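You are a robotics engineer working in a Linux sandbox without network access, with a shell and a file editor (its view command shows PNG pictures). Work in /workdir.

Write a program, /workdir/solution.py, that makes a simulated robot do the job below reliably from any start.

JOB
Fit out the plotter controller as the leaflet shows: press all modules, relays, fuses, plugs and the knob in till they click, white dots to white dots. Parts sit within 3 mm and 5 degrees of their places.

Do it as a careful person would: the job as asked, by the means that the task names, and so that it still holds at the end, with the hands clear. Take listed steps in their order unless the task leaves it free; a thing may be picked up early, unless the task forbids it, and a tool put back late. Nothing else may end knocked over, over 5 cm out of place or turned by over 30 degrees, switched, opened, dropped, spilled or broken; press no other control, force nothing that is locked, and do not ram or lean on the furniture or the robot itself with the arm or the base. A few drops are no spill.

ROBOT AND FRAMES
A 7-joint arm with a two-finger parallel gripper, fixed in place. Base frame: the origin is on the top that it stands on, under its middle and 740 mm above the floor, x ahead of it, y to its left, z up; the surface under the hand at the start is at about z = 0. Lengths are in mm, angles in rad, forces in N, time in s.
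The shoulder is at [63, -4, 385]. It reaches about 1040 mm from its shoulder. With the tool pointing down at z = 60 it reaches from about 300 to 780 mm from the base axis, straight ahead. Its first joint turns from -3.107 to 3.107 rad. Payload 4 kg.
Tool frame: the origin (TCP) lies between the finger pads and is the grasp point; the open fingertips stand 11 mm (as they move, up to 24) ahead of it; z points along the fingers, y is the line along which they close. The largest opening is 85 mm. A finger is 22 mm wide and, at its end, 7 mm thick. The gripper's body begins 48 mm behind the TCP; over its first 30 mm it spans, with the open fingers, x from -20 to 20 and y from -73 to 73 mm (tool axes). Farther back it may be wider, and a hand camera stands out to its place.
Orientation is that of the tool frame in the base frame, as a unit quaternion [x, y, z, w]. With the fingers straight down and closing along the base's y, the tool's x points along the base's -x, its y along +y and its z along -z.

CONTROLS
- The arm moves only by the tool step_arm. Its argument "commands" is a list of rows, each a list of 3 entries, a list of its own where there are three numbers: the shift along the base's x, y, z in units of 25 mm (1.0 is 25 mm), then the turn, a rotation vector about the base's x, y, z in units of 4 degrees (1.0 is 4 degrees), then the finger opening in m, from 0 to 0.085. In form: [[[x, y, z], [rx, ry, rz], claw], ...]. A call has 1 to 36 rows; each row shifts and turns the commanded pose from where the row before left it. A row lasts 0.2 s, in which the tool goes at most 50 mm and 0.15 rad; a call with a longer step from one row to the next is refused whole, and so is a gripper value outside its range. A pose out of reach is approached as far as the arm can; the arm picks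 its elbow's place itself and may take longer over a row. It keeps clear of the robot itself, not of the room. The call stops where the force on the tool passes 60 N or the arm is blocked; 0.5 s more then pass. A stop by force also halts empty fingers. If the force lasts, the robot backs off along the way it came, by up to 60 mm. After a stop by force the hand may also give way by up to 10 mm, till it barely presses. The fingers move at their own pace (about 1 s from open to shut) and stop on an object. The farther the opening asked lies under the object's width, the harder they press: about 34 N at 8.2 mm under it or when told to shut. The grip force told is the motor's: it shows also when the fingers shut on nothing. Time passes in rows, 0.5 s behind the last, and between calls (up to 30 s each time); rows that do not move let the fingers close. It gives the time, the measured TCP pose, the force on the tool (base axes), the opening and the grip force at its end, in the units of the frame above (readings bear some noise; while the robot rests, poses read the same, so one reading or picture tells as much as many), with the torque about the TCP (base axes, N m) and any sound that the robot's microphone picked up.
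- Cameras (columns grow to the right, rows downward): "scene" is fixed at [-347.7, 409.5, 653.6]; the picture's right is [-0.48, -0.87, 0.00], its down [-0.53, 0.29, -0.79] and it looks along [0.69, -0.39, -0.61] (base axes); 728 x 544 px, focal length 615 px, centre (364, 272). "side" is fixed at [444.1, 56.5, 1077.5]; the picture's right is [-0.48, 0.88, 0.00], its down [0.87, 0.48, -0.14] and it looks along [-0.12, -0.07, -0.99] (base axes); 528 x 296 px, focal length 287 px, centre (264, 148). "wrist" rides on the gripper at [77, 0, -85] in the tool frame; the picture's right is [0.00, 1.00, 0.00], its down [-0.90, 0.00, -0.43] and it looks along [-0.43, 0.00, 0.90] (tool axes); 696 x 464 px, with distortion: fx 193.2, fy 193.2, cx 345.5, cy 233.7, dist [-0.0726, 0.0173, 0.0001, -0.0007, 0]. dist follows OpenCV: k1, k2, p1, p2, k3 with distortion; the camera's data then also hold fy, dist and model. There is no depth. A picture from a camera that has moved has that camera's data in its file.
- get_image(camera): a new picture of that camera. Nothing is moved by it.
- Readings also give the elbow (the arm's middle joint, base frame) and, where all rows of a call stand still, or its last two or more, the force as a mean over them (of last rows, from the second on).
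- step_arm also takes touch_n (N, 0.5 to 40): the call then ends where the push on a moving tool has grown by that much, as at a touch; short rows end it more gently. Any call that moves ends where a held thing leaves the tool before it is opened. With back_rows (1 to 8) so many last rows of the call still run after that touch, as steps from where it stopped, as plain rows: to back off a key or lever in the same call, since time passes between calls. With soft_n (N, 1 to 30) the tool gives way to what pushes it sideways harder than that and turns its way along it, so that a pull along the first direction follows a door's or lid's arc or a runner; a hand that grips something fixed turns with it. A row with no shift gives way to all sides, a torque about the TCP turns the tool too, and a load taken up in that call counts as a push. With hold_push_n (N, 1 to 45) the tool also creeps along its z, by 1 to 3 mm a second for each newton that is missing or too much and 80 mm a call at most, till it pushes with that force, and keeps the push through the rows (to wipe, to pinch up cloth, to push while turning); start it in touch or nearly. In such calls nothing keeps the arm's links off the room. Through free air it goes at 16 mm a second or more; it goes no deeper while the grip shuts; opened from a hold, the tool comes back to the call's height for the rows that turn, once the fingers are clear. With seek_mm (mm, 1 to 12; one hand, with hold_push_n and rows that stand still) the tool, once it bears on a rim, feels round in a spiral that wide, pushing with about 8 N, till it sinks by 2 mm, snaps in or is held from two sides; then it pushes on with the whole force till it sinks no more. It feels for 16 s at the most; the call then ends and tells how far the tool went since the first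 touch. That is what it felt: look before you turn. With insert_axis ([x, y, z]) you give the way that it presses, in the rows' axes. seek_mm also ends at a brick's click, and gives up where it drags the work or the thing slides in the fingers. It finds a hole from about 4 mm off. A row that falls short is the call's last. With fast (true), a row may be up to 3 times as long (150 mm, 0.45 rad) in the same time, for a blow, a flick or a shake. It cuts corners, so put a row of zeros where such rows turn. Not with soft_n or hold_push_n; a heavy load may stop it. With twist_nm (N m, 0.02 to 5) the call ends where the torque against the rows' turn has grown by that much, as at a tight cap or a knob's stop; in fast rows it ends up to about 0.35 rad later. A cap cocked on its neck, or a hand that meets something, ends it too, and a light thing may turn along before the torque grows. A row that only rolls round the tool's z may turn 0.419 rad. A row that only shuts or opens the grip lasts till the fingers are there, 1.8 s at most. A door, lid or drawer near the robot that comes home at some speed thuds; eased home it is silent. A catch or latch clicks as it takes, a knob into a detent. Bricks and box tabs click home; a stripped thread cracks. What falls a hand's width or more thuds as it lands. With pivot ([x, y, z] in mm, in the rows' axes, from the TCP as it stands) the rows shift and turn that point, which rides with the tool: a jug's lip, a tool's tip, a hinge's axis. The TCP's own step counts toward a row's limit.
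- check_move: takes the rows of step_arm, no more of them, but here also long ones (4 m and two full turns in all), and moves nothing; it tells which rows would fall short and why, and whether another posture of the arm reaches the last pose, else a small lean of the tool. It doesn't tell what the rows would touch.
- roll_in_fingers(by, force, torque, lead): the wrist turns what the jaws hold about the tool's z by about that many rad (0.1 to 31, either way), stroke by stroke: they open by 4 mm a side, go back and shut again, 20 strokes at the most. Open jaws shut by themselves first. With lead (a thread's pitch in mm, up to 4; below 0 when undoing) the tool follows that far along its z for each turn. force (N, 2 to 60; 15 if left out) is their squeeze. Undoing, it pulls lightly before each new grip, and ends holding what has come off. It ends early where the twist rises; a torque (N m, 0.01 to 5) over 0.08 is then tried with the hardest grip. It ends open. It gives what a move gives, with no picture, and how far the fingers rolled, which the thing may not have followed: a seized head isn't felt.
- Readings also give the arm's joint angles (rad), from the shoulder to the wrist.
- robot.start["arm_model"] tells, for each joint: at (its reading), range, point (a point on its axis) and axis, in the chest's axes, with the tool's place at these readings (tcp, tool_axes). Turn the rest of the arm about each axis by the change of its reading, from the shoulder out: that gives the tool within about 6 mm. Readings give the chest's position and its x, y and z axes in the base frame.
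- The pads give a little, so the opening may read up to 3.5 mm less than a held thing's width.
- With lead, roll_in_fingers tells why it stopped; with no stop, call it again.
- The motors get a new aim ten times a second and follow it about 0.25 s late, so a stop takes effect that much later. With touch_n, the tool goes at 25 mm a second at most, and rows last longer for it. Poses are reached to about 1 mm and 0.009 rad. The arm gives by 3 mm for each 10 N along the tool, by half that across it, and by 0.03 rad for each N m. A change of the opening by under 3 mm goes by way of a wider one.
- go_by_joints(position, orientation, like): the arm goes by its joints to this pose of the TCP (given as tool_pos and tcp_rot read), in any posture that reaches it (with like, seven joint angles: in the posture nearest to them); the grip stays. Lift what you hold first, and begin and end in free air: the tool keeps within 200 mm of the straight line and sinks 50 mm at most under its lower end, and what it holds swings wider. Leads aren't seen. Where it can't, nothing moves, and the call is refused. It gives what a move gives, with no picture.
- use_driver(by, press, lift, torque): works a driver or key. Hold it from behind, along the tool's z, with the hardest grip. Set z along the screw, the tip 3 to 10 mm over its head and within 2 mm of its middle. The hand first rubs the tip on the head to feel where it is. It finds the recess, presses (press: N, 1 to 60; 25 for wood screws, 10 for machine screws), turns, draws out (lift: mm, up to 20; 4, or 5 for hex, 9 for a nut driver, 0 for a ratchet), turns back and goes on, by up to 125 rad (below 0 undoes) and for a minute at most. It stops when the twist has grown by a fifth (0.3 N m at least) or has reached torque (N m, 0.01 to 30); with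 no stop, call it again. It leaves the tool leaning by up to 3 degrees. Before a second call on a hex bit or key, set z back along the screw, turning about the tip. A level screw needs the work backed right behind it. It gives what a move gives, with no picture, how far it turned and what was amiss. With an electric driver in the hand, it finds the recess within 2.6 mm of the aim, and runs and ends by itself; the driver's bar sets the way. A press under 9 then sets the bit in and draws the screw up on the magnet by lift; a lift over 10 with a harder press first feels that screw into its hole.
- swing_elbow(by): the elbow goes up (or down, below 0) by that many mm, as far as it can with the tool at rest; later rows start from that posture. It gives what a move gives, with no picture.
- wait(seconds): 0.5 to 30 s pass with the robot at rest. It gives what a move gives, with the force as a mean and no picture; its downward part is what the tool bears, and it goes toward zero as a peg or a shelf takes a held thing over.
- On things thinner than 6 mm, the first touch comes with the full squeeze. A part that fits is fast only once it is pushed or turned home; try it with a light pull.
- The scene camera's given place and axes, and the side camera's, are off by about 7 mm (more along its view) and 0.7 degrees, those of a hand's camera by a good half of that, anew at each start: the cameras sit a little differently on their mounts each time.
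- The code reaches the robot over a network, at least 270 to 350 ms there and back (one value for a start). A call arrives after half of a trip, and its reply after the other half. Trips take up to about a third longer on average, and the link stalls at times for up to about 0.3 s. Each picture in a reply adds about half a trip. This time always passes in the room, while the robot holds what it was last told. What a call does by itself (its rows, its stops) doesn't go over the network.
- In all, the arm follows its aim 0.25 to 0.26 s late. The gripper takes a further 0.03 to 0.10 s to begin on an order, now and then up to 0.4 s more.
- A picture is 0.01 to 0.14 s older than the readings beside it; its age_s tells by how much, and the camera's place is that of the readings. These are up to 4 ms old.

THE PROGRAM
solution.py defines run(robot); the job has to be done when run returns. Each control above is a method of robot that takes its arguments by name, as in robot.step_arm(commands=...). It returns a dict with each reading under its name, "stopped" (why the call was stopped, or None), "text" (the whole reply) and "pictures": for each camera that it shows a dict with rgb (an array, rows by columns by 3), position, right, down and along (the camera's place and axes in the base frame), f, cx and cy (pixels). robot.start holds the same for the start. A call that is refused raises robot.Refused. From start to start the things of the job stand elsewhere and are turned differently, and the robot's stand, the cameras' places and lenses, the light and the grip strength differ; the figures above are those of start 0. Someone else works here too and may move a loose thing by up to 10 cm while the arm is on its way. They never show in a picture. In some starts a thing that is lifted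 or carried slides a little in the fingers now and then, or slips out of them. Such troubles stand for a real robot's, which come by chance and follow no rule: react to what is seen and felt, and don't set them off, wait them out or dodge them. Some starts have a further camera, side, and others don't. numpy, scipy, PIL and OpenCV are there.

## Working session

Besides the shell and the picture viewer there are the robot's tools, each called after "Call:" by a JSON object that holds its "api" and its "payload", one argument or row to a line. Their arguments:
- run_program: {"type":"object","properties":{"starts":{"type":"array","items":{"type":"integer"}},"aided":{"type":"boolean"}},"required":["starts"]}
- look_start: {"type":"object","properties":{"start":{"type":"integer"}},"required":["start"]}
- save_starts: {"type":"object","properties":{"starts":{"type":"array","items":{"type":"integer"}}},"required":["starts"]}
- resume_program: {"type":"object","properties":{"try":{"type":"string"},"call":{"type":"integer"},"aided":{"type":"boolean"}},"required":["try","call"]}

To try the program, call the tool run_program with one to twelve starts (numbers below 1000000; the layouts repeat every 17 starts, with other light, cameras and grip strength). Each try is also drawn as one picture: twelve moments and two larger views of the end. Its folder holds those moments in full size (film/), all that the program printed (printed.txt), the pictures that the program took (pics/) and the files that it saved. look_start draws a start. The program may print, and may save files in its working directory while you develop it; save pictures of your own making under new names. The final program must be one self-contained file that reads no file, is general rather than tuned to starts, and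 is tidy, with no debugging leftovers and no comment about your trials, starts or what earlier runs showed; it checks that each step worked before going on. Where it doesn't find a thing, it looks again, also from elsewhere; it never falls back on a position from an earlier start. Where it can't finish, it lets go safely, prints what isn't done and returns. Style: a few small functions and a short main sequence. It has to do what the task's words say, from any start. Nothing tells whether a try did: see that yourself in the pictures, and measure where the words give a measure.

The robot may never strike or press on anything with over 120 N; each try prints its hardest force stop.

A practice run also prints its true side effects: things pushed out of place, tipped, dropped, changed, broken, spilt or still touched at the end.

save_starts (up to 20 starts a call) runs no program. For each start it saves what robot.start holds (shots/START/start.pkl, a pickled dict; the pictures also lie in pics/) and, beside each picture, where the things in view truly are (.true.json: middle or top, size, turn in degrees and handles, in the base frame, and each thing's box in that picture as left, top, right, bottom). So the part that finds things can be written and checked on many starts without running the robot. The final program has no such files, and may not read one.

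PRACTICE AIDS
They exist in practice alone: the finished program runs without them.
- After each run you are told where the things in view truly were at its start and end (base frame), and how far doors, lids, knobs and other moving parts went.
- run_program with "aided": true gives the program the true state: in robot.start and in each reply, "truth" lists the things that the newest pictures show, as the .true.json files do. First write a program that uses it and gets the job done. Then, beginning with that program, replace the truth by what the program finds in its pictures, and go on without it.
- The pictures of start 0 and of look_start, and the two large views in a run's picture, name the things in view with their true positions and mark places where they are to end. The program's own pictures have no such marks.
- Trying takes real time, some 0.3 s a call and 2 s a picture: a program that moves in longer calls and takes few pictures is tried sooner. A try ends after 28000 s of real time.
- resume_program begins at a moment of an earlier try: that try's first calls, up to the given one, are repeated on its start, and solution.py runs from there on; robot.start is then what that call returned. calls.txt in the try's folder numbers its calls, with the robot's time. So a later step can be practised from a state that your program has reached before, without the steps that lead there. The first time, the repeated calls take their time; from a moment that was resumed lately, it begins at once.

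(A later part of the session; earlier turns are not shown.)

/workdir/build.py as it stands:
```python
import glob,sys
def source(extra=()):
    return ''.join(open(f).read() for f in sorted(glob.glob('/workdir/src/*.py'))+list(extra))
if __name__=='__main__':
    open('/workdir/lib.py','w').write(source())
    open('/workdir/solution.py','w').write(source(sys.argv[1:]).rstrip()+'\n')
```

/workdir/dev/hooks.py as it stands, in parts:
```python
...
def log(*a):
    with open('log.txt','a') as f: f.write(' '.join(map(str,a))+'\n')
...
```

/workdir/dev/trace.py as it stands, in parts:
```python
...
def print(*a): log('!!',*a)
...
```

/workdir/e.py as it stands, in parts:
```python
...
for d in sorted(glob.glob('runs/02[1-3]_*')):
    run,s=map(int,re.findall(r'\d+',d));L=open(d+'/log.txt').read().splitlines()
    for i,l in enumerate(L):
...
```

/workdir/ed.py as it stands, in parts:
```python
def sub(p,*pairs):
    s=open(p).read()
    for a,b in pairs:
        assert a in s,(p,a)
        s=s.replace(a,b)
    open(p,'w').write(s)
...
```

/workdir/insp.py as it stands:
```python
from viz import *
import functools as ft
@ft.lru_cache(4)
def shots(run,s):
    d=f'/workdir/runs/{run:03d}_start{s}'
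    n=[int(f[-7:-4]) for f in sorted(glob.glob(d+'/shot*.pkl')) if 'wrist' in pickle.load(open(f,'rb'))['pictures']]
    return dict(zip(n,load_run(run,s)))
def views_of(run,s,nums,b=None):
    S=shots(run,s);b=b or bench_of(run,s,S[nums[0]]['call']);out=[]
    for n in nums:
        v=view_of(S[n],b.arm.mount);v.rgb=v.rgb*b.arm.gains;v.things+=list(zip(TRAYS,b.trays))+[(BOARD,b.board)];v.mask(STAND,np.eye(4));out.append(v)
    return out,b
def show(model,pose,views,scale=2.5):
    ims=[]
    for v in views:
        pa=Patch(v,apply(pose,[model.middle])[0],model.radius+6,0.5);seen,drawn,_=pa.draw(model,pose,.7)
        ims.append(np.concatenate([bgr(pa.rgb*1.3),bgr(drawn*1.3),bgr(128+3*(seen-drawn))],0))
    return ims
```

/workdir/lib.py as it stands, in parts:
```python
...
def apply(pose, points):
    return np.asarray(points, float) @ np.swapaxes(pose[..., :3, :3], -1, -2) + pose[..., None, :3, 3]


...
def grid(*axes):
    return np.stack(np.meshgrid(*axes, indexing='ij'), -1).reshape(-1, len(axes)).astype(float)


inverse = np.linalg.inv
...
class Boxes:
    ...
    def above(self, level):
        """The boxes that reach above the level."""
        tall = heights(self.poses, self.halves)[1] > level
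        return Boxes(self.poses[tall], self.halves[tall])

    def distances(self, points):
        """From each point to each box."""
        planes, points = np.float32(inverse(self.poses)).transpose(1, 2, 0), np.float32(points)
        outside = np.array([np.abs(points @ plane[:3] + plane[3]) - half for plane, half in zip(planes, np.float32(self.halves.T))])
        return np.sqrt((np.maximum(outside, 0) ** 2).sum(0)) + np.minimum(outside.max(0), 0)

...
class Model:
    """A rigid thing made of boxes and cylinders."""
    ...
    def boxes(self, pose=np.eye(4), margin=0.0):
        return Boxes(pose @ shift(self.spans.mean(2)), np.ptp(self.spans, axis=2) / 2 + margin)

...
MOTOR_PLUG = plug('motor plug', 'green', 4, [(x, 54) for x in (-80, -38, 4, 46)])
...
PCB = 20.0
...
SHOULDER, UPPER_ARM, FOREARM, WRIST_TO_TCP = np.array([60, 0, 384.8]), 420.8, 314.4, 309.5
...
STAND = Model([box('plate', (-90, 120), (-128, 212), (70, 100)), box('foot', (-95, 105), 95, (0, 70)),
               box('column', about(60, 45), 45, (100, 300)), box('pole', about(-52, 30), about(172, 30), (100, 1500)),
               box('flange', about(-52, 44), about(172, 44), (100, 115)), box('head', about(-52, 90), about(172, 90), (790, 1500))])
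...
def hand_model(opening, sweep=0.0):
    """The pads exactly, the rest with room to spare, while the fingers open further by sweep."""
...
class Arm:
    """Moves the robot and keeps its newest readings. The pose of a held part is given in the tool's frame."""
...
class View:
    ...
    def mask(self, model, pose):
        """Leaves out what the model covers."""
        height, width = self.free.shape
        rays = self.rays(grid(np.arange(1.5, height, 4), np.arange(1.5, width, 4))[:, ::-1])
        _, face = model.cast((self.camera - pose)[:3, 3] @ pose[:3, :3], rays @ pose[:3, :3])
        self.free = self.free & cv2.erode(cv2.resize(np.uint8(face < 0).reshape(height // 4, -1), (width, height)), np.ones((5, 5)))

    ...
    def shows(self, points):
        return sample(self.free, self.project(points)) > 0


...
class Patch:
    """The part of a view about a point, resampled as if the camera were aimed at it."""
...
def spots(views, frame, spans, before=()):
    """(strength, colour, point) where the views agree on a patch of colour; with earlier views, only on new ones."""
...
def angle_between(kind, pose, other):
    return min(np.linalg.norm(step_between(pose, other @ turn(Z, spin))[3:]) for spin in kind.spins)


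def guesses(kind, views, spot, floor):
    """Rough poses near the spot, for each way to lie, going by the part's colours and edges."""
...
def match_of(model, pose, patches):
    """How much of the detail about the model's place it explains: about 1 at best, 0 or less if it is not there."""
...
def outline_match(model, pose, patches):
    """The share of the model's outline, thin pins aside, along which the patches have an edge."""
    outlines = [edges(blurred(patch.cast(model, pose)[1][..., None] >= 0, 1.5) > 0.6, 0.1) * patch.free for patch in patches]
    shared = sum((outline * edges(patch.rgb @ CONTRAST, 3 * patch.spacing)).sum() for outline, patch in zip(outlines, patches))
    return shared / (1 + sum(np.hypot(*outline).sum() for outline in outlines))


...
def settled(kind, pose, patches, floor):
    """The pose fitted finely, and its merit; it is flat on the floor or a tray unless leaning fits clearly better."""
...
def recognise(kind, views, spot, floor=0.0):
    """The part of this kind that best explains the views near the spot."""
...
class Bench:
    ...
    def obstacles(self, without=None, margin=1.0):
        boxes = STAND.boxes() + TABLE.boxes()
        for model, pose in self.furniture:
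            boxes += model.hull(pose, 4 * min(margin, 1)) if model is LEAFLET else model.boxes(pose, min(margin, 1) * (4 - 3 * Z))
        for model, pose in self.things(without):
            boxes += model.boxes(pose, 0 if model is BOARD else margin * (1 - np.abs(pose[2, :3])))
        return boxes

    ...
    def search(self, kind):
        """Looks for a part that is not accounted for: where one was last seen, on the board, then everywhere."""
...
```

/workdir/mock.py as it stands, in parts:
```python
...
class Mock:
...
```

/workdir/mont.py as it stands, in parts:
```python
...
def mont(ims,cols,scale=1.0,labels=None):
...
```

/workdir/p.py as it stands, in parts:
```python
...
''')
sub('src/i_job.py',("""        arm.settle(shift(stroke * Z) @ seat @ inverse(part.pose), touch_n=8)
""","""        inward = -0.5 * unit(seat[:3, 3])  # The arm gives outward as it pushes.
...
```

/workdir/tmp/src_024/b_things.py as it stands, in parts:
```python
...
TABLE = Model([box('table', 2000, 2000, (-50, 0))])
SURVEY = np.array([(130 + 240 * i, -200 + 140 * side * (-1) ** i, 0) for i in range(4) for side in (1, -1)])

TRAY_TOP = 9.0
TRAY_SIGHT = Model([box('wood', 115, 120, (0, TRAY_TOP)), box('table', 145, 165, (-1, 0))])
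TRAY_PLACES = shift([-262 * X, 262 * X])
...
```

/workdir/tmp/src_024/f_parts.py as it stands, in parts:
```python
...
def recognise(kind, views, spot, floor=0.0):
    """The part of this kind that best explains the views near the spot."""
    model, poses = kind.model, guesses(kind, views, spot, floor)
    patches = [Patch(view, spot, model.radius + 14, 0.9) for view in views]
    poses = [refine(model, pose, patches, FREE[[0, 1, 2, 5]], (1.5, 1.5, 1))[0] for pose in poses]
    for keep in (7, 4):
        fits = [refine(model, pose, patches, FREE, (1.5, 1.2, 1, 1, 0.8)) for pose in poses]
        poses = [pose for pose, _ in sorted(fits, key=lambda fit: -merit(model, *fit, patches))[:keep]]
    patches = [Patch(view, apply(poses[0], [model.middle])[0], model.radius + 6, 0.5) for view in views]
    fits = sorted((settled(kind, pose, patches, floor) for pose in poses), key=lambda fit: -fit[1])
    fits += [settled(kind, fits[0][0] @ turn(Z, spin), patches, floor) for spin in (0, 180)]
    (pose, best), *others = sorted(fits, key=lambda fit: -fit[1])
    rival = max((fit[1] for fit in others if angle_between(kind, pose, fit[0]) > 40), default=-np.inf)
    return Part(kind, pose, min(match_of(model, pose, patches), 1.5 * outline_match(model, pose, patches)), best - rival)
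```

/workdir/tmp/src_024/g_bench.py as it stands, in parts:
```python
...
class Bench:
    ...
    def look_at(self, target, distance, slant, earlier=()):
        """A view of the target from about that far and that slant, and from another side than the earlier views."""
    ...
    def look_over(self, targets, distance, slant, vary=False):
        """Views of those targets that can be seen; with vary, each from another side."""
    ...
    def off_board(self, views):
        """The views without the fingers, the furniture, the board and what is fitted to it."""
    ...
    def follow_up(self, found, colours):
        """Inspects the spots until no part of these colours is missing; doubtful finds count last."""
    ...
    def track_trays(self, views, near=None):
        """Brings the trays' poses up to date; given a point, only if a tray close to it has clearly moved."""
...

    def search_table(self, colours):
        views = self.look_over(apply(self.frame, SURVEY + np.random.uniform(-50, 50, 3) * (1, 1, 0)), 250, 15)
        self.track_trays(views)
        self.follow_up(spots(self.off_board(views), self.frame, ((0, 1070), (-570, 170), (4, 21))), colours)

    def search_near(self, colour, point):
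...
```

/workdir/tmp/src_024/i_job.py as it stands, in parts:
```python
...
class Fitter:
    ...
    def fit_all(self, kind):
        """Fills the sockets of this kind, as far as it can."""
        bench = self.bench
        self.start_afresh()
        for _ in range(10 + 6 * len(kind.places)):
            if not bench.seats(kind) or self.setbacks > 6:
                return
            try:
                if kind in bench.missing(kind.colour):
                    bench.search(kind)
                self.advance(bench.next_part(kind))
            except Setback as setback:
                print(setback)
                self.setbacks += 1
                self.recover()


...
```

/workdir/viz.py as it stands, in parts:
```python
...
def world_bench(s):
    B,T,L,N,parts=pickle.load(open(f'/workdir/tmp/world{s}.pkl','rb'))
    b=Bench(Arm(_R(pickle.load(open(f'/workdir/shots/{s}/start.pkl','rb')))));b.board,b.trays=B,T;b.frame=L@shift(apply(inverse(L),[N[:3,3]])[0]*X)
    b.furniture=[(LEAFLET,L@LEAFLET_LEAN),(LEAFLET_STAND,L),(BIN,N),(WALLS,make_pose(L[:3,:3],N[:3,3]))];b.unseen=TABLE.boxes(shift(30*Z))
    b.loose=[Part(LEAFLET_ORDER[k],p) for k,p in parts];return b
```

View /workdir/tmp/a.png

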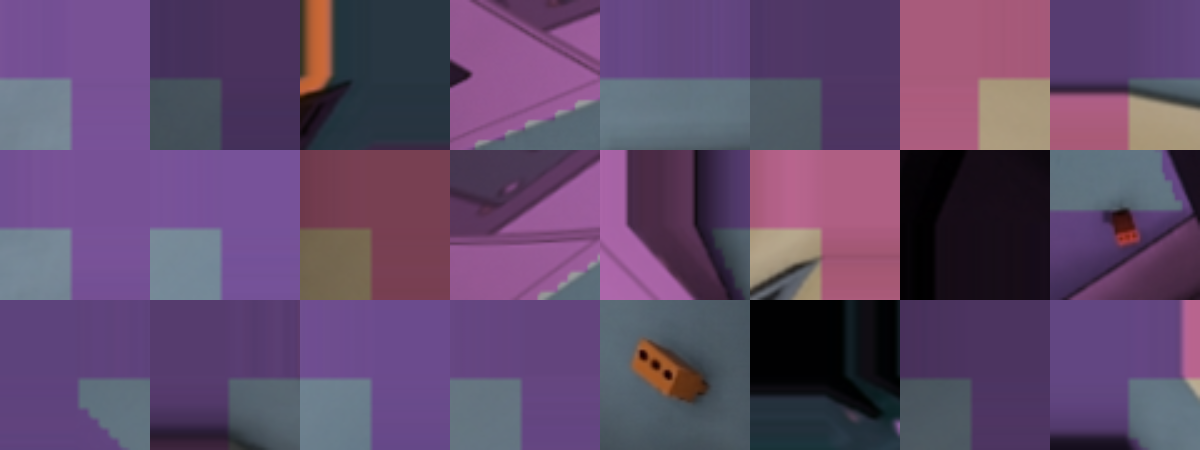

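```bash
cd /workdir && export OMP_NUM_THREADS=1 && cat > tmp/a.py <<'E'
import sys;sys.path.insert(0,'/workdir')
from insp import *
import re
ims=[]
for d in sorted(glob.glob('runs/02[34]_*')):
    run,s=map(int,re.findall(r'\d+',d))
    nums=[int(l.split()[2]) for l in open(d+'/log.txt') if re.search('shot.*survey',l)][:8]
    V,b=views_of(run,s,nums)
    for v in V:
        for model,pose in b.furniture+[(Model(hand_model(v.opening).solids[:4]),v.tool)]: v.mask(model,pose)
    xs,ys=range(0,1070,10),range(170,-570,-10)
    P=apply(b.frame,grid(xs,ys,[12]))
    n=sum(v.shows(P)&(np.linalg.norm(P-v.camera[:3,3],axis=1)<450) for v in V)
    solid=b.obstacles().above(50).distances(P).min(1)<10
    far=np.linalg.norm((P-SHOULDER)[:,:2],axis=1)>950
    im=np.repeat(np.clip(n*80,0,255)[:,None],3,1);im[n==0]=(0,0,255);im[solid]=(255,0,0);im[far]=(0,120,0)
    ims.append(np.uint8(im.reshape(len(xs),len(ys),3).transpose(1,0,2)))
cv2.imwrite('tmp/a.png',mont(ims,6,2))
E
python3 tmp/a.py
```

```text
(no output)
```

View /workdir/tmp/a.png

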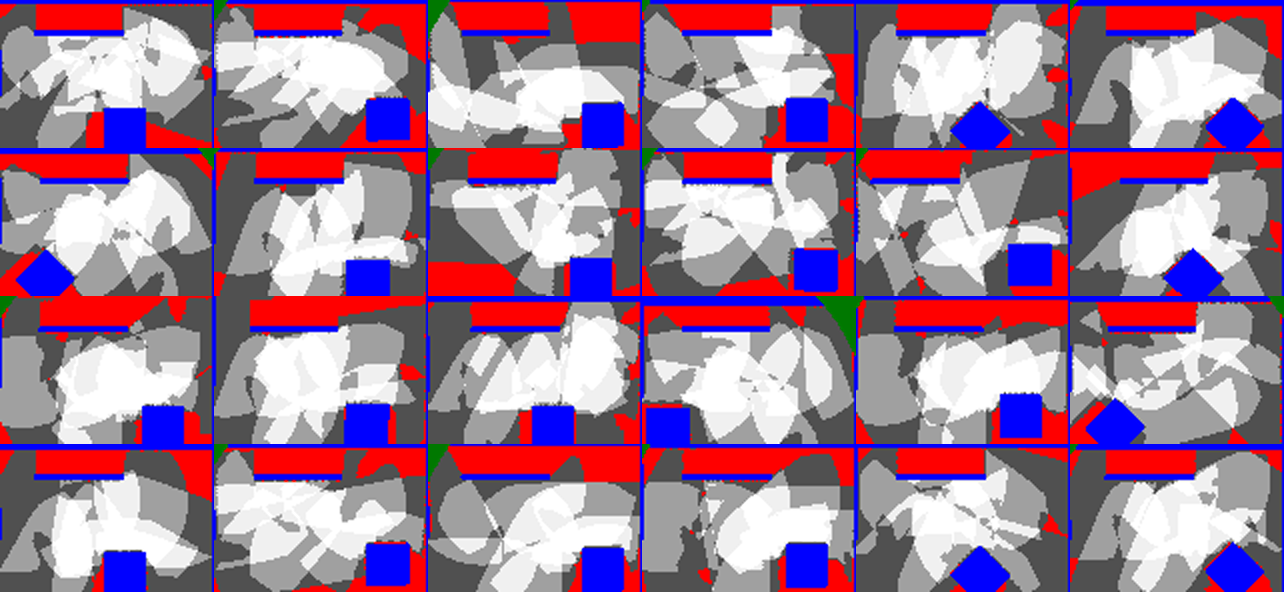

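```bash
cd /workdir && export OMP_NUM_THREADS=1 && cat > tmp/a.py <<'E'
import sys;sys.path.insert(0,'/workdir')
from insp import *
import os
for s in range(17):
    if not os.path.exists(f'tmp/world{s}.pkl'): continue
    b=world_bench(s);P=apply(inverse(b.frame),[p.middle for p in b.loose])
    W=np.array([p.middle for p in b.loose])
    print(s,len(P),P.min(0)[:2].round(),P.max(0)[:2].round(),'trays',apply(inverse(b.frame),[t[:3,3] for t in b.trays])[:,:2].round().ravel(),'base',inverse(b.frame)[:2,3].round(),'minx',W[:,0].min().round(),'stand',STAND.boxes().distances(W*(1,1,0)+80*Z).min().round())
E
python3 tmp/a.py
```

```text
0 16 [  40. -327.] [829.  32.] trays [ 159. -176.  677. -177.] base [ 218. -481.] minx 54.0 stand 31.0
1 16 [ 105. -400.] [872. 103.] trays [ 156. -152.  689. -197.] base [ 762. -484.] minx -106.0 stand 140.0
2 16 [ 104. -400.] [813.   7.] trays [ 162. -163.  683. -183.] base [ 810. -491.] minx 75.0 stand 48.0
3 16 [  51. -408.] [779. -31.] trays [ 145. -173.  681. -181.] base [ 870. -438.] minx 93.0 stand 42.0
4 16 [  32. -330.] [832.  71.] trays [ 150. -169.  672. -159.] base [ 872. -408.] minx 35.0 stand 79.0
5 16 [  60. -400.] [830.  57.] trays [ 161. -176.  682. -173.] base [ 630. -480.] minx 54.0 stand 67.0
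6 16 [  61. -351.] [842.  33.] trays [ 157. -145.  682. -160.] base [ 766. -467.] minx -70.0 stand 94.0
7 16 [  43. -329.] [870.  86.] trays [ 152. -182.  675. -183.] base [ 617. -485.] minx 155.0 stand 35.0
8 16 [  25. -355.] [854.  -8.] trays [ 157. -179.  681. -190.] base [ 115. -484.] minx -90.0 stand 60.0
9 16 [  98. -343.] [816.  14.] trays [ 159. -172.  672. -177.] base [ 817. -433.] minx 83.0 stand 47.0
10 16 [  55. -324.] [860.  43.] trays [ 153. -189.  694. -206.] base [ 220. -488.] minx 53.0 stand 41.0
11 16 [  94. -475.] [849. -18.] trays [ 154. -182.  674. -173.] base [ 614. -492.] minx 20.0 stand 1.0
12 16 [  10. -400.] [800.  54.] trays [ 154. -177.  678. -170.] base [ 863. -426.] minx 62.0 stand 89.0
13 15 [  85. -371.] [818.  82.] trays [ 149. -151.  674. -154.] base [ 868. -452.] minx 91.0 stand 99.0
14 16 [  69. -400.] [768.  98.] trays [ 186. -175.  682. -162.] base [ 834. -434.] minx 34.0 stand 19.0
15 16 [ 222. -400.] [1005.    6.] trays [ 331. -173.  852. -183.] base [ 777. -484.] minx 55.0 stand 29.0
16 16 [  43. -400.] [772.  94.] trays [ 153. -185.  671. -164.] base [ 820. -465.] minx 223.0 stand 111.0
```

```bash
cd /workdir && export OMP_NUM_THREADS=1 && cat > tmp/e.py <<'E'
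import sys;sys.path.insert(0,'/workdir')
from ed import *
sub('src/b_things.py',("""for side in (1, -1)])

TRAY_TOP""","""for side in (1, -1)])
SURVEY_SPANS = (0, 1070), (-570, 170), (4, 21)

TRAY_TOP"""))
sub('src/g_bench.py',("""    def search_table(self, colours):
        views = self.look_over(apply(self.frame, SURVEY + np.random.uniform(-50, 50, 3) * (1, 1, 0)), 250, 15)
        self.track_trays(views)
        self.follow_up(spots(self.off_board(views), self.frame, ((0, 1070), (-570, 170), (4, 21))), colours)
""",'''    def look_into_nooks(self, views):
        """Further views, of the open places on the table that none of these views shows."""
        nooks, more = apply(self.frame, np.random.permutation(grid(range(30, 1031, 50), range(-480, 121, 50), [12]))), []
        for nook in nooks[self.obstacles().above(1).distances(nooks).min(1) > 20]:
            close = [view for view in views + more if np.linalg.norm(nook - view.camera[:3, 3]) < 450]
            if len(more) < 8 and not any(view.shows(nook) for view in close):
                with contextlib.suppress(NoWay):
                    more += self.off_board([self.look_at(nook, 200, 15)])
        return more

    def search_table(self, colours):
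        views = self.look_over(apply(self.frame, SURVEY + np.random.uniform(-50, 50, 3) * (1, 1, 0)), 250, 15)
        self.track_trays(views)
        self.follow_up(spots(views := self.off_board(views), self.frame, SURVEY_SPANS), colours)
        if any(map(self.missing, colours)) and (more := self.look_into_nooks(views)):
            self.follow_up(spots(more, self.frame, SURVEY_SPANS), colours)
'''))
sub('src/i_job.py',("range(10 + 6 * len(kind.places))","range(16 + 6 * len(kind.places))"),("self.setbacks > 6","self.setbacks > 9"))
E
python3 tmp/e.py; cat mock.py | head -120
```

```text
"""offline stand-in for the robot: kinematics + flat-shaded render. usage: python3 mock.py START"""
import sys,os,pickle,runpy,json,time
import numpy as np
from scipy.spatial.transform import Rotation
import lib as L
from lib import *
NAMES={'green motor plug':0,'orange power plug':1,'purple driver module':2,'yellow blade fuse':3,'red blade fuse':4,'red processor module':5,'grey display module':6,'blue relay':7,'black menu knob':8}
def truth_of(s):
    T={}
    for c in ['scene','wrist','side']:
        try: d=json.load(open(f'/workdir/shots/{s%17}/pics/000_{c}.true.json'))
        except FileNotFoundError: continue
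        for t in d['things']: T[(t['name'],tuple(t['centre']))]=t
    return list(T.values())
BOARD2=Model(BOARD.solids+[disc('metal' if r>1 else 'gold',x,y,r,(z-1,z+.02)) for x,y,z,r in SCREWS+VIAS])
class Mock:
    class Refused(Exception): pass
    def __init__(s,n):
        s.start=pickle.load(open(f'/workdir/shots/{n}/start.pkl','rb'));s.truth=s.start['truth']=truth_of(n);s.K=Kinematics(s.start)
        s.q=np.array(s.start['joint angles']);s.P=s.K.forward(s.q[None])[0][0];s.w=85.;s.t=0;s.pic=s.start['pictures']['wrist']
        s.mount=nudged(CAMERA_MOUNT,np.random.default_rng(n).normal(size=6)*(3,3,3,.3,.3,.3));s.held=None;s.f=np.zeros(3)
        f=f'/workdir/tmp/world{n}.pkl'
        if os.path.exists(f): s.B,s.T,s.L,s.N,parts=pickle.load(open(f,'rb'));s.parts=[[LEAFLET_ORDER[k],p] for k,p in parts]
        else:
            b=[t for t in s.truth if 'board' in t['name']][0];s.B=flat_pose([*b['centre'][:2],b['yaw']]);s.L=s.B@shift(160*Y);s.T=[s.B@shift((x,-30,0)) for x in(-265,265)];s.N=s.B@shift((-440,-150,0))
            s.parts=[[k,shift(t['centre'])@turn(Z,t['yaw'])@turn(X,t['tilt'])@shift(-k.model.middle)] for t in s.truth if t['name'] in NAMES for k in [LEAFLET_ORDER[NAMES[t['name']]]]]
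        v=View(s.pic,85,CAMERA_MOUNT);s.rays=v.rays(grid(range(696),range(464)))@v.camera[:3,:3]
    def reply(s,stopped=None,text=''):
        return {'stopped':stopped,'text':text,'time':s.t,'tool_pos':s.P[:3,3].round(1).tolist(),'tcp_rot':Rotation.from_matrix(s.P[:3,:3]).as_quat().round(3).tolist(),'ft_force':s.f.round(1).tolist(),'torque':[0,0,0],'grip_width':round(s.w,1),'finger_force':34. if s.held else 0.,'joint angles':s.q.round(3).tolist(),'pictures':{}}
    def moved(s):
        if s.held: s.held[0][1]=s.P@s.held[1]
    def go_by_joints(s,position,orientation,like):
        s.t+=1+3*np.abs(s.q-like).max();s.q=np.array(like);s.P=make_pose(Rotation.from_quat(orientation).as_matrix(),position);s.moved();return s.reply()
    def wait(s,seconds): s.t+=seconds;return s.reply()
    def fingers(s,w): s.w=w
    def contact(s,**o): return None
    def step_arm(s,commands,**o):
        assert 1<=len(commands)<=36;s.t+=.8
        for d,r,w in commands:
            assert np.linalg.norm(d)<=2 and np.linalg.norm(r)*4<=8.6 and 0<=w<=.085
            s.P=nudged(s.P,np.r_[25*np.array(d),4*np.array(r)]);s.t+=.2;s.moved();s.fingers(1000*w)
            why=s.contact(**o)
            if why: break
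        s.q=s.K.pulled(s.q,s.P);e=step_between(s.K.forward(s.q[None])[0][0],s.P)
        if abs(e).max()>1: print('MOCK: out of reach',e)
        return s.reply(why)
    def get_image(s,camera):
        if camera=='scene': return s.start
        C=s.P@s.mount;rays=s.rays@C[:3,:3].T;D=np.full(len(rays),np.inf);im=np.full((len(rays),3),180.)
        hand=Model([('black',a,b) for n,a,b in hand_model(s.w).solids if n in('pad','knuckle')])
        for m,P in [(TABLE,np.eye(4)),(BOARD2,s.B),*zip(TRAYS,s.T),(LEAFLET,s.L@LEAFLET_LEAN),(BIN,s.N),(STAND,np.eye(4)),(hand,s.P)]+[(k.model,p) for k,p in s.parts]:
            c=apply(P,[m.middle])[0]-C[:3,3];d2=c@c-m.radius**2;i=np.flatnonzero(rays@c>(d2**.5 if d2>0 else -1e9))
            d,f=m.cast((C[:3,3]-P[:3,3])@P[:3,:3],rays[i]@P[:3,:3]);k=d<D[i];D[i[k]]=d[k]
            im[i[k]]=np.array([COLOURS.get(n,(40,40,42)) for n in m.materials])[f[k]//3]*(.68+.32*abs(np.array([.3,.1,.95])@P[:3,:3]))[f[k]%3,None]
        im=cv2.GaussianBlur(im.reshape(696,464,3).transpose(1,0,2),(0,0),.75)+np.random.normal(size=(464,696,3))*1.5;N=s.P@CAMERA_MOUNT;s.t+=.5
        return {'pictures':{'wrist':dict(s.pic,rgb=np.uint8(im.clip(0,255)),position=N[:3,3],right=N[:3,0],down=N[:3,1],along=N[:3,2])}}
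if __name__=='__main__':
    try: from mock2 import Mock
    except ImportError: pass
    for n in map(int,sys.argv[1:]):
        d=f'/workdir/tmp/mock{n}';os.makedirs(d,exist_ok=True);os.chdir(d);os.system('rm -f *.pkl log.txt');m=Mock(n);t=time.time()
        runpy.run_path('/workdir/solution.py')['run'](m);print(n,'robot time',round(m.t),'cpu',round(time.time()-t),getattr(m,'report',str)())
```

```bash
cd /workdir && export OMP_NUM_THREADS=1 OPENBLAS_NUM_THREADS=1 && python3 build.py && cat > tmp/a.py <<'E'
import sys;sys.path.insert(0,'/workdir')
from insp import *
from mock import Mock
for s in map(int,sys.argv[1:]):
    m=Mock(s);b=world_bench(s);b.arm=Arm(m);b.arm.mount=m.mount
    V=b.off_board(b.look_over(apply(b.frame, SURVEY + np.random.uniform(-50, 50, 3) * (1, 1, 0)), 250, 15))
    f=b.look_at;log=[]
    def g(t,*a):
        t0=time.time()
        try: v=f(t,*a)
        except NoWay: log.append(('NO',apply(inverse(b.frame),[t])[0,:2].round().tolist(),round(time.time()-t0,1)));raise
        log.append((apply(inverse(b.frame),[t])[0,:2].round().tolist(),round(np.linalg.norm(v.camera[:3,3]-t)),round(time.time()-t0,1)));return v
    b.look_at=g;t=time.time();more=b.look_into_nooks(V);print(s,len(more),round(time.time()-t),log,flush=True)
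E
(timeout 560 python3 tmp/a.py 0 1 2 3 4 5 6 7 8 > tmp/o1 2>&1 &  timeout 560 python3 tmp/a.py 9 10 11 12 13 14 15 16 > tmp/o2 2>&1; wait); cat tmp/o1 tmp/o2 | sed 's/\.0//g'
```

```text
0 6 4 [([1030, 120], 200, 0.4), ([30, -430], 200, 1), ([180, -330], 250, 0.6), ([130, -330], 250, 0.5), ([1030, -380], 200, 0.3), ([130, -380], 420, 0.5)]
1 3 1 [([1030, -230], 200, 0.3), ([930, 120], 200, 0.3), ([180, 70], 200, 0.7)]
2 5 39 [([930, -480], 420, 37), ([680, -430], 250, 0.4), ([980, 120], 200, 0.3), ([680, -480], 420, 0.5), ([630, -480], 200, 0.4)]
3 2 1 [([980, 70], 200, 0.3), ([1030, -430], 320, 0.5)]
4 3 2 [([930, 70], 200, 0.3), ([30, 120], 250, 0.7), ([980, 120], 200, 0.6)]
5 2 1 [([230, 120], 200, 0.7), ([1030, -180], 200, 0.5)]
6 2 1 [([930, 70], 200, 0.3), ([30, -480], 200, 0.4)]
7 1 1 [([130, 120], 200, 0.7)]
8 0 0 []
9 6 92 [([730, 70], 200, 0.4), ([1030, -480], 600, 82), ([1030, -380], 320, 2.7), ([630, -480], 250, 0.4), ([680, -430], 420, 0.6), ([680, -480], 250, 6.1)]
10 5 2 [([1030, -30], 200, 0.3), ([30, -480], 200, 0.4), ([130, -380], 420, 0.5), ([130, -330], 200, 0.4), ([80, -430], 250, 0.5)]
11 3 1 [([380, -480], 200, 0.3), ([30, -480], 200, 0.3), ([480, -480], 420, 0.6)]
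12 2 1 [([980, -480], 320, 0.6), ([1030, 120], 200, 0.3)]
13 3 40 [([1030, -430], 600, 38.8), ([680, -480], 200, 0.4), ([1030, -380], 320, 0.6)]
14 6 173 [([680, 120], 200, 0.3), ([30, -480], 200, 0.4), ([980, -430], 600, 70.3), ([980, -480], 600, 42.6), ([1030, -430], 420, 13.2), ([1030, -480], 600, 45.7)]
15 4 5 [([280, 120], 200, 0.6), ([830, 120], 200, 2.1), ([330, 70], 200, 1.4), ([1030, -180], 200, 0.7)]
16 3 1 [([980, 120], 200, 0.3), ([880, 120], 200, 0.3), ([780, 20], 200, 0.3)]
```

```bash
cd /workdir && export OMP_NUM_THREADS=1 OPENBLAS_NUM_THREADS=1 && grep 'shot.*inspect green \[36' runs/024_start2014/log.txt | awk '{printf $3" "}'; cat > tmp/a.py <<'E'
import sys;sys.path.insert(0,'/workdir')
from insp import *
import re
nums=[int(l.split()[2]) for l in open('runs/024_start2014/log.txt') if re.search(r'shot.*inspect green \[36',l)]
spot=np.array([366,300,20.]);k=MOTOR_PLUG
V,b=views_of(24,2014,nums[-3:]);T=recognise(k,V,spot,PCB);print(T.middle,T.match,T.lead,T.pose)
ims=show(k.model,T.pose,V)
for a in (0,4,8):
    V,b=views_of(24,2014,nums[a:a+3]);p=recognise(k,V,spot,PCB)
    P=[Patch(v,T.middle,k.model.radius+6,.5) for v in V]
    q,m=settled(k,T.pose,P,PCB);print(p.middle,p.match,'true',m,match_of(k.model,q,P),outline_match(k.model,q,P),'found',settled(k,p.pose,P,PCB)[1])
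    G=guesses(k,V,spot,PCB);print([(round(angle_between(k,g,T.pose)),round(np.linalg.norm(apply(g,[k.model.middle])[0]-T.middle))) for g in G])
    ims+=show(k.model,q,V)
cv2.imwrite('tmp/a.png',mont(ims,12,1.2))
E
python3 tmp/a.py
```

```text
96 97 98 99 132 133 134 135 168 169 170 207 208 209 [367.74 301.77  30.  ] 0.5911325131550965 3.367744938223389 [[  0.    -0.78  -0.63 374.67]
 [  0.     0.63  -0.78 310.32]
 [  1.    -0.     0.    30.  ]
 [  0.     0.     0.     1.  ]]
[368.03 301.81  30.  ] 0.6050488585522987 true -30.840028373283964 0.6072733119134252 0.44653347 found -30.92403826306004
[(180, 5), (6, 0), (109, 5), (92, 6), (165, 6), (99, 11), (90, 6), (180, 9), (109, 5), (180, 11), (123, 6), (92, 2), (159, 5), (165, 3)]
[366.67 302.44  35.01] 0.3104769 true -30.82937162313879 0.5969498690187603 0.49767682 found -36.39048019540747
[(6, 5), (180, 5), (109, 5), (165, 6), (99, 11), (92, 6), (90, 6), (180, 11), (123, 6), (109, 5), (180, 9), (145, 6), (174, 11), (92, 3), (165, 4)]
[362.53 300.75  30.  ] 0.26081184 true -28.850484241056993 0.585782615162207 0.4993247 found -32.11917693449665
[(6, 5), (180, 5), (84, 7), (109, 5), (174, 6), (180, 7), (90, 6), (115, 6), (153, 6), (107, 12), (145, 11), (174, 6), (90, 6), (90, 1)]
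```

View /workdir/tmp/a.png

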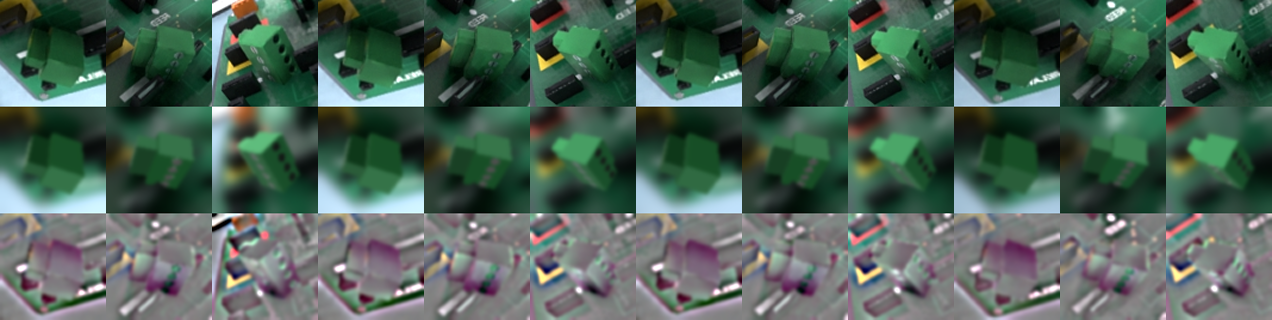

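```bash
cd /workdir && export OMP_NUM_THREADS=1 OPENBLAS_NUM_THREADS=1 && python3 mkinsp.py | head -10 && (timeout 280 python3 ev3.py 0 > tmp/old0 2>&1 & timeout 280 python3 ev3.py 1 > tmp/old1 2>&1; wait); cat > tmp/e.py <<'E'
import sys;sys.path.insert(0,'/workdir')
from ed import *
sub('src/f_parts.py',("model, poses = kind.model, guesses(kind, views, spot, floor)","model, rough = kind.model, guesses(kind, views, spot, floor)"),
("(1.5, 1.5, 1))[0] for pose in poses]","(1.5, 1.5, 1))[0] for pose in rough]"),
("patches, floor) for pose in poses), key","patches, floor) for pose in poses + rough[:2]), key"))
E
python3 tmp/e.py && python3 build.py && python3 tmp/a.py | grep true; wc -l tmp/old0 tmp/old1
```

```text
1004 843
motor plug 208 [0.25 0.31 0.34 0.59 0.62 0.65 0.66 0.67] 0.81
power plug 50 [0.59 0.61 0.71 0.72 0.73 0.76 0.78 0.78] 0.81
driver 224 [0.19 0.22 0.26 0.26 0.3  0.32 0.33 0.34] 0.68
yellow fuse 48 [0.46 0.62 0.64 0.65 0.68 0.68 0.68 0.68] 0.75
processor 56 [0.68 0.69 0.71 0.71 0.72 0.72 0.73 0.73] 0.785
relay 108 [0.48 0.56 0.58 0.64 0.64 0.67 0.69 0.7 ] 0.78
display 50 [0.61 0.64 0.65 0.7  0.71 0.71 0.72 0.72] 0.795
knob 49 [0.79 0.8  0.8  0.8  0.82 0.83 0.83 0.83] 0.87
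red fuse 50 [0.68 0.7  0.71 0.71 0.73 0.73 0.73 0.74] 0.78
[367.88 301.9   30.  ] 0.6080561932668094 true -30.840028373283964 0.6072733119134252 0.44653347 found -30.774845867798135
[367.87 301.85  30.  ] 0.5676646685017009 true -30.82937162313879 0.5969498690187603 0.49767682 found -30.838351529480978
[367.83 301.67  30.  ] 0.58304143277485 true -28.850484241056993 0.585782615162207 0.4993247 found -28.74880227421051
  56 tmp/old0
  57 tmp/old1
 113 total
```

```bash
cd /workdir && export OMP_NUM_THREADS=1 OPENBLAS_NUM_THREADS=1 && (timeout 560 python3 ev3.py 0 > tmp/new0 2>&1 & timeout 560 python3 ev3.py 1 > tmp/new1 2>&1; wait); wc -l tmp/new0 tmp/new1; python3 - <<'E'
import re
def rd(*fs):
    return {tuple(l.split()[:3]):l.strip() for f in fs for l in open('/workdir/tmp/'+f)}
o,n=rd('old0','old1'),rd('new0','new1')
for k in n:
    if k in o:
        a,b=(np:=[float(x) for x in re.findall(r'>(-?[\d.]+|inf)',l)] for l in (o[k],n[k]))
        if abs(a[0]-b[0])>.03 or abs(a[1]-b[1])>2.5: print(o[k],'\n  =>',n[k])
    else: print('only new',n[k])
E
```

```text
   93 tmp/new0
   92 tmp/new1
  185 total
23 2006 63 knob 0.36>0.43 L 1>2 -- knob[ 46. 312.  15.] 
  => 23 2006 63 display 0.36>0.69 L 1>13 -- knob[ 55. 307.  13.]
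only new 23 2008 137 driver 0.35>0.67 L 9>10 d 0.1 y 0 u 0.0
only new 23 2008 155 driver 0.50>0.73 L 11>12 d 0.1 y 0 u 0.0
only new 23 2008 173 driver 0.33>0.73 L 10>16 d 0.5 y -1 u 0.0
only new 23 2008 191 driver 0.40>0.70 L 8>10 d 0.2 y 0 u 0.0
only new 23 2008 209 driver 0.32>0.72 L 9>14 d 0.1 y 0 u 0.0
only new 23 2008 225 driver 0.40>0.70 L 9>10 d 0.6 y 1 u 0.0
only new 23 2008 244 yellow fuse 0.46>0.72 L 2>9 d 0.2 y -1 u 0.0
only new 23 2010 22 motor plug 0.54>0.60 L 2>5 -- motor plug[  36. -207.    6.]
only new 23 2010 38 driver 0.55>0.66 L 14>20 d 0.1 y 0 u 0.0
only new 23 2010 75 motor plug 0.29>0.25 L 2>0 -- motor plug[ 518. -198.   10.]
only new 23 2010 81 motor plug 0.21>0.54 L 0>0 -- motor plug[ 384. -123.   24.]
only new 23 2011 71 motor plug 0.81>0.84 L 0>1 d 0.2 y -1 u 0.0
only new 23 2011 132 red fuse 0.30>0.39 L 14>11 -- red fuse[ 341. -169.   19.]
only new 24 2013 34 driver 0.71>0.71 L 17>17 d 0.0 y 0 u 0.0
only new 24 2013 61 knob 0.48>0.45 L 2>2 -- knob[235.   9.   8.]
only new 24 2013 72 display 0.36>0.25 L 1>1 -- display[105. -96.   8.]
only new 24 2013 82 display 0.60>0.57 L 1>1 -- display[ 312. -115.    4.]
only new 24 2013 92 knob 0.55>0.53 L 3>2 -- knob[236. -50.   9.]
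only new 24 2013 134 display 0.45>0.45 L 0>0 -- display[294. 297.  14.]
only new 24 2013 144 display 0.69>0.36 L 26>2 -- knob[181. 523.  11.]
only new 24 2013 152 display 0.42>0.38 L 1>0 -- display[341. 344.  14.]
only new 24 2013 171 display 0.46>0.38 L 4>3 -- display[470. 182.  14.]
only new 24 2014 96 motor plug 0.31>0.61 L 1>2 d 0.2 y -0 u 0.0
only new 24 2014 112 motor plug 0.24>0.07 L 0>0 -- motor plug[279. 331.  30.]
only new 24 2014 142 motor plug 0.09>0.09 L 0>1 -- motor plug[328. 319.  30.]
only new 24 2014 168 motor plug 0.25>0.58 L 2>1 d 0.2 y 2 u 0.0
only new 24 2014 183 motor plug 0.22>0.21 L 0>0 -- motor plug[279. 343.  31.]
only new 24 2014 207 motor plug 0.59>0.59 L 4>3 d 0.1 y 1 u 0.0
only new 24 2016 58 relay 0.78>0.78 L 26>27 d 0.0 y 0 u 0.0
only new 24 2017 34 driver 0.62>0.62 L 2>2 d 0.1 y 0 u 0.0
only new 24 2017 63 display 0.83>0.83 L 23>22 d 0.0 y -0 u 0.0
only new 24 2018 31 motor plug 0.05>0.14 L 1>0 -- motor plug[ 157. -442.   11.]
only new 24 2018 76 motor plug 0.42>0.31 L 5>0 -- motor plug[ 443. -321.   11.]
only new 24 2019 31 power plug 0.25>0.29 L 0>0 -- power plug[211. 700.  11.]
only new 24 2019 48 driver 0.76>0.76 L 18>18 d 0.0 y 0 u 0.0
only new 24 2019 141 power plug 0.50>0.50 L 0>0 -- power plug[340. 279.   8.]
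only new 24 2021 52 red fuse 0.83>0.83 L 12>12 d 0.1 y 0 u 0.0
21 1011 37 driver -0.03>0.78 L 2>15 -- driver[-90. 273.  11.] 
  => 21 1011 37 driver -0.03>0.76 L 2>11 -- driver[-90. 273.  11.]
22 1032 63 relay 0.19>0.19 L 2>2 -- relay[535. 125.  14.] 
  => 22 1032 63 relay 0.19>0.02 L 2>7 -- relay[490. 124.  26.]
22 1033 90 driver 0.56>0.70 L 7>7 d 0.3 y -0 u 0.0 
  => 22 1033 90 driver 0.56>0.74 L 7>7 d 0.4 y 0 u 0.0
23 2006 68 display 0.40>0.32 L 0>0 -- display[78. 93. 17.] 
  => 23 2006 68 knob 0.40>0.71 L 0>0 -- display[ 78. 103.  18.]
only new 23 2008 164 driver 0.39>0.72 L 10>15 d 0.5 y -1 u 0.0
only new 23 2008 182 driver 0.52>0.72 L 10>10 d 0.4 y -1 u 0.0
only new 23 2008 200 driver 0.44>0.74 L 10>18 d 1.2 y 30 u 0.0
only new 23 2008 218 driver 0.30>0.73 L 11>12 d 0.7 y 30 u 0.0
only new 23 2008 234 driver 0.39>0.71 L 10>10 d 0.4 y 1 u 0.0
only new 23 2009 34 driver 0.62>0.67 L 12>12 d 0.2 y 1 u 0.0
only new 23 2010 35 driver 0.58>0.72 L 14>19 d 0.0 y -0 u 0.0
only new 23 2010 45 driver 0.59>0.66 L 14>20 d 0.1 y -0 u 0.0
only new 23 2010 78 motor plug 0.21>0.39 L 1>0 -- motor plug[ 391. -208.   31.]
only new 23 2011 57 relay 0.64>0.75 L 3>6 d 0.2 y 3 u 0.0
only new 23 2011 86 motor plug 0.82>0.82 L 2>2 d 0.1 y 1 u 0.0
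only new 24 2008 37 driver 0.63>0.63 L 13>13 d 0.0 y -0 u 0.0
only new 24 2013 58 relay 0.81>0.81 L 19>21 d 0.1 y -0 u 0.0
only new 24 2013 69 knob 0.62>0.62 L 7>1 -- knob[312.  20.   5.]
only new 24 2013 77 knob 0.55>0.55 L 1>8 -- display[312. -49.   1.]
only new 24 2013 87 display 0.44>0.44 L 0>0 -- display[478. 160.  -2.]
only new 24 2013 129 display 0.44>0.27 L 0>1 -- display[290. 291.  14.]
only new 24 2013 139 display 0.45>0.44 L 2>3 -- display[301. 345.   0.]
only new 24 2013 147 display 0.31>0.41 L 2>1 -- display[287. 218.  11.]
only new 24 2013 157 display 0.59>0.47 L 1>0 -- display[181. 444.  10.]
only new 24 2014 34 driver 0.34>0.70 L 4>13 d 0.1 y -2 u 0.0
only new 24 2014 106 motor plug 0.10>0.14 L 0>1 -- motor plug[312. 310.  31.]
only new 24 2014 132 motor plug 0.34>0.57 L 2>3 d 0.2 y 1 u 0.0
only new 24 2014 148 motor plug 0.20>0.20 L 0>1 -- motor plug[280. 349.  31.]
only new 24 2014 177 motor plug 0.04>0.15 L 1>1 -- motor plug[310. 310.  31.]
only new 24 2014 194 motor plug 0.33>0.53 L 1>0 -- motor plug[388. 281.   6.]
only new 24 2015 31 power plug 0.82>0.82 L 15>15 d 0.1 y -0 u 0.0
only new 24 2016 61 display 0.59>0.58 L 1>2 -- display[102. -98.  -6.]
only new 24 2017 57 relay 0.75>0.75 L 10>10 d 0.1 y -0 u 0.0
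only new 24 2018 22 motor plug -0.19>-0.24 L 0>0 -- motor plug[  57. -234.   20.]
only new 24 2018 58 relay 0.77>0.77 L 3>4 d 0.0 y -0 u 0.0
only new 24 2018 80 motor plug 0.13>-0.08 L 1>0 -- motor plug[ 426. -258.   26.]
only new 24 2019 34 power plug 0.55>0.54 L 0>0 -- power plug[341. 279.   8.]
only new 24 2019 137 power plug 0.40>0.25 L 0>0 -- power plug[205. 699.   4.]
only new 24 2019 149 power plug 0.49>0.50 L 0>0 -- power plug[337. 277.   8.]
```

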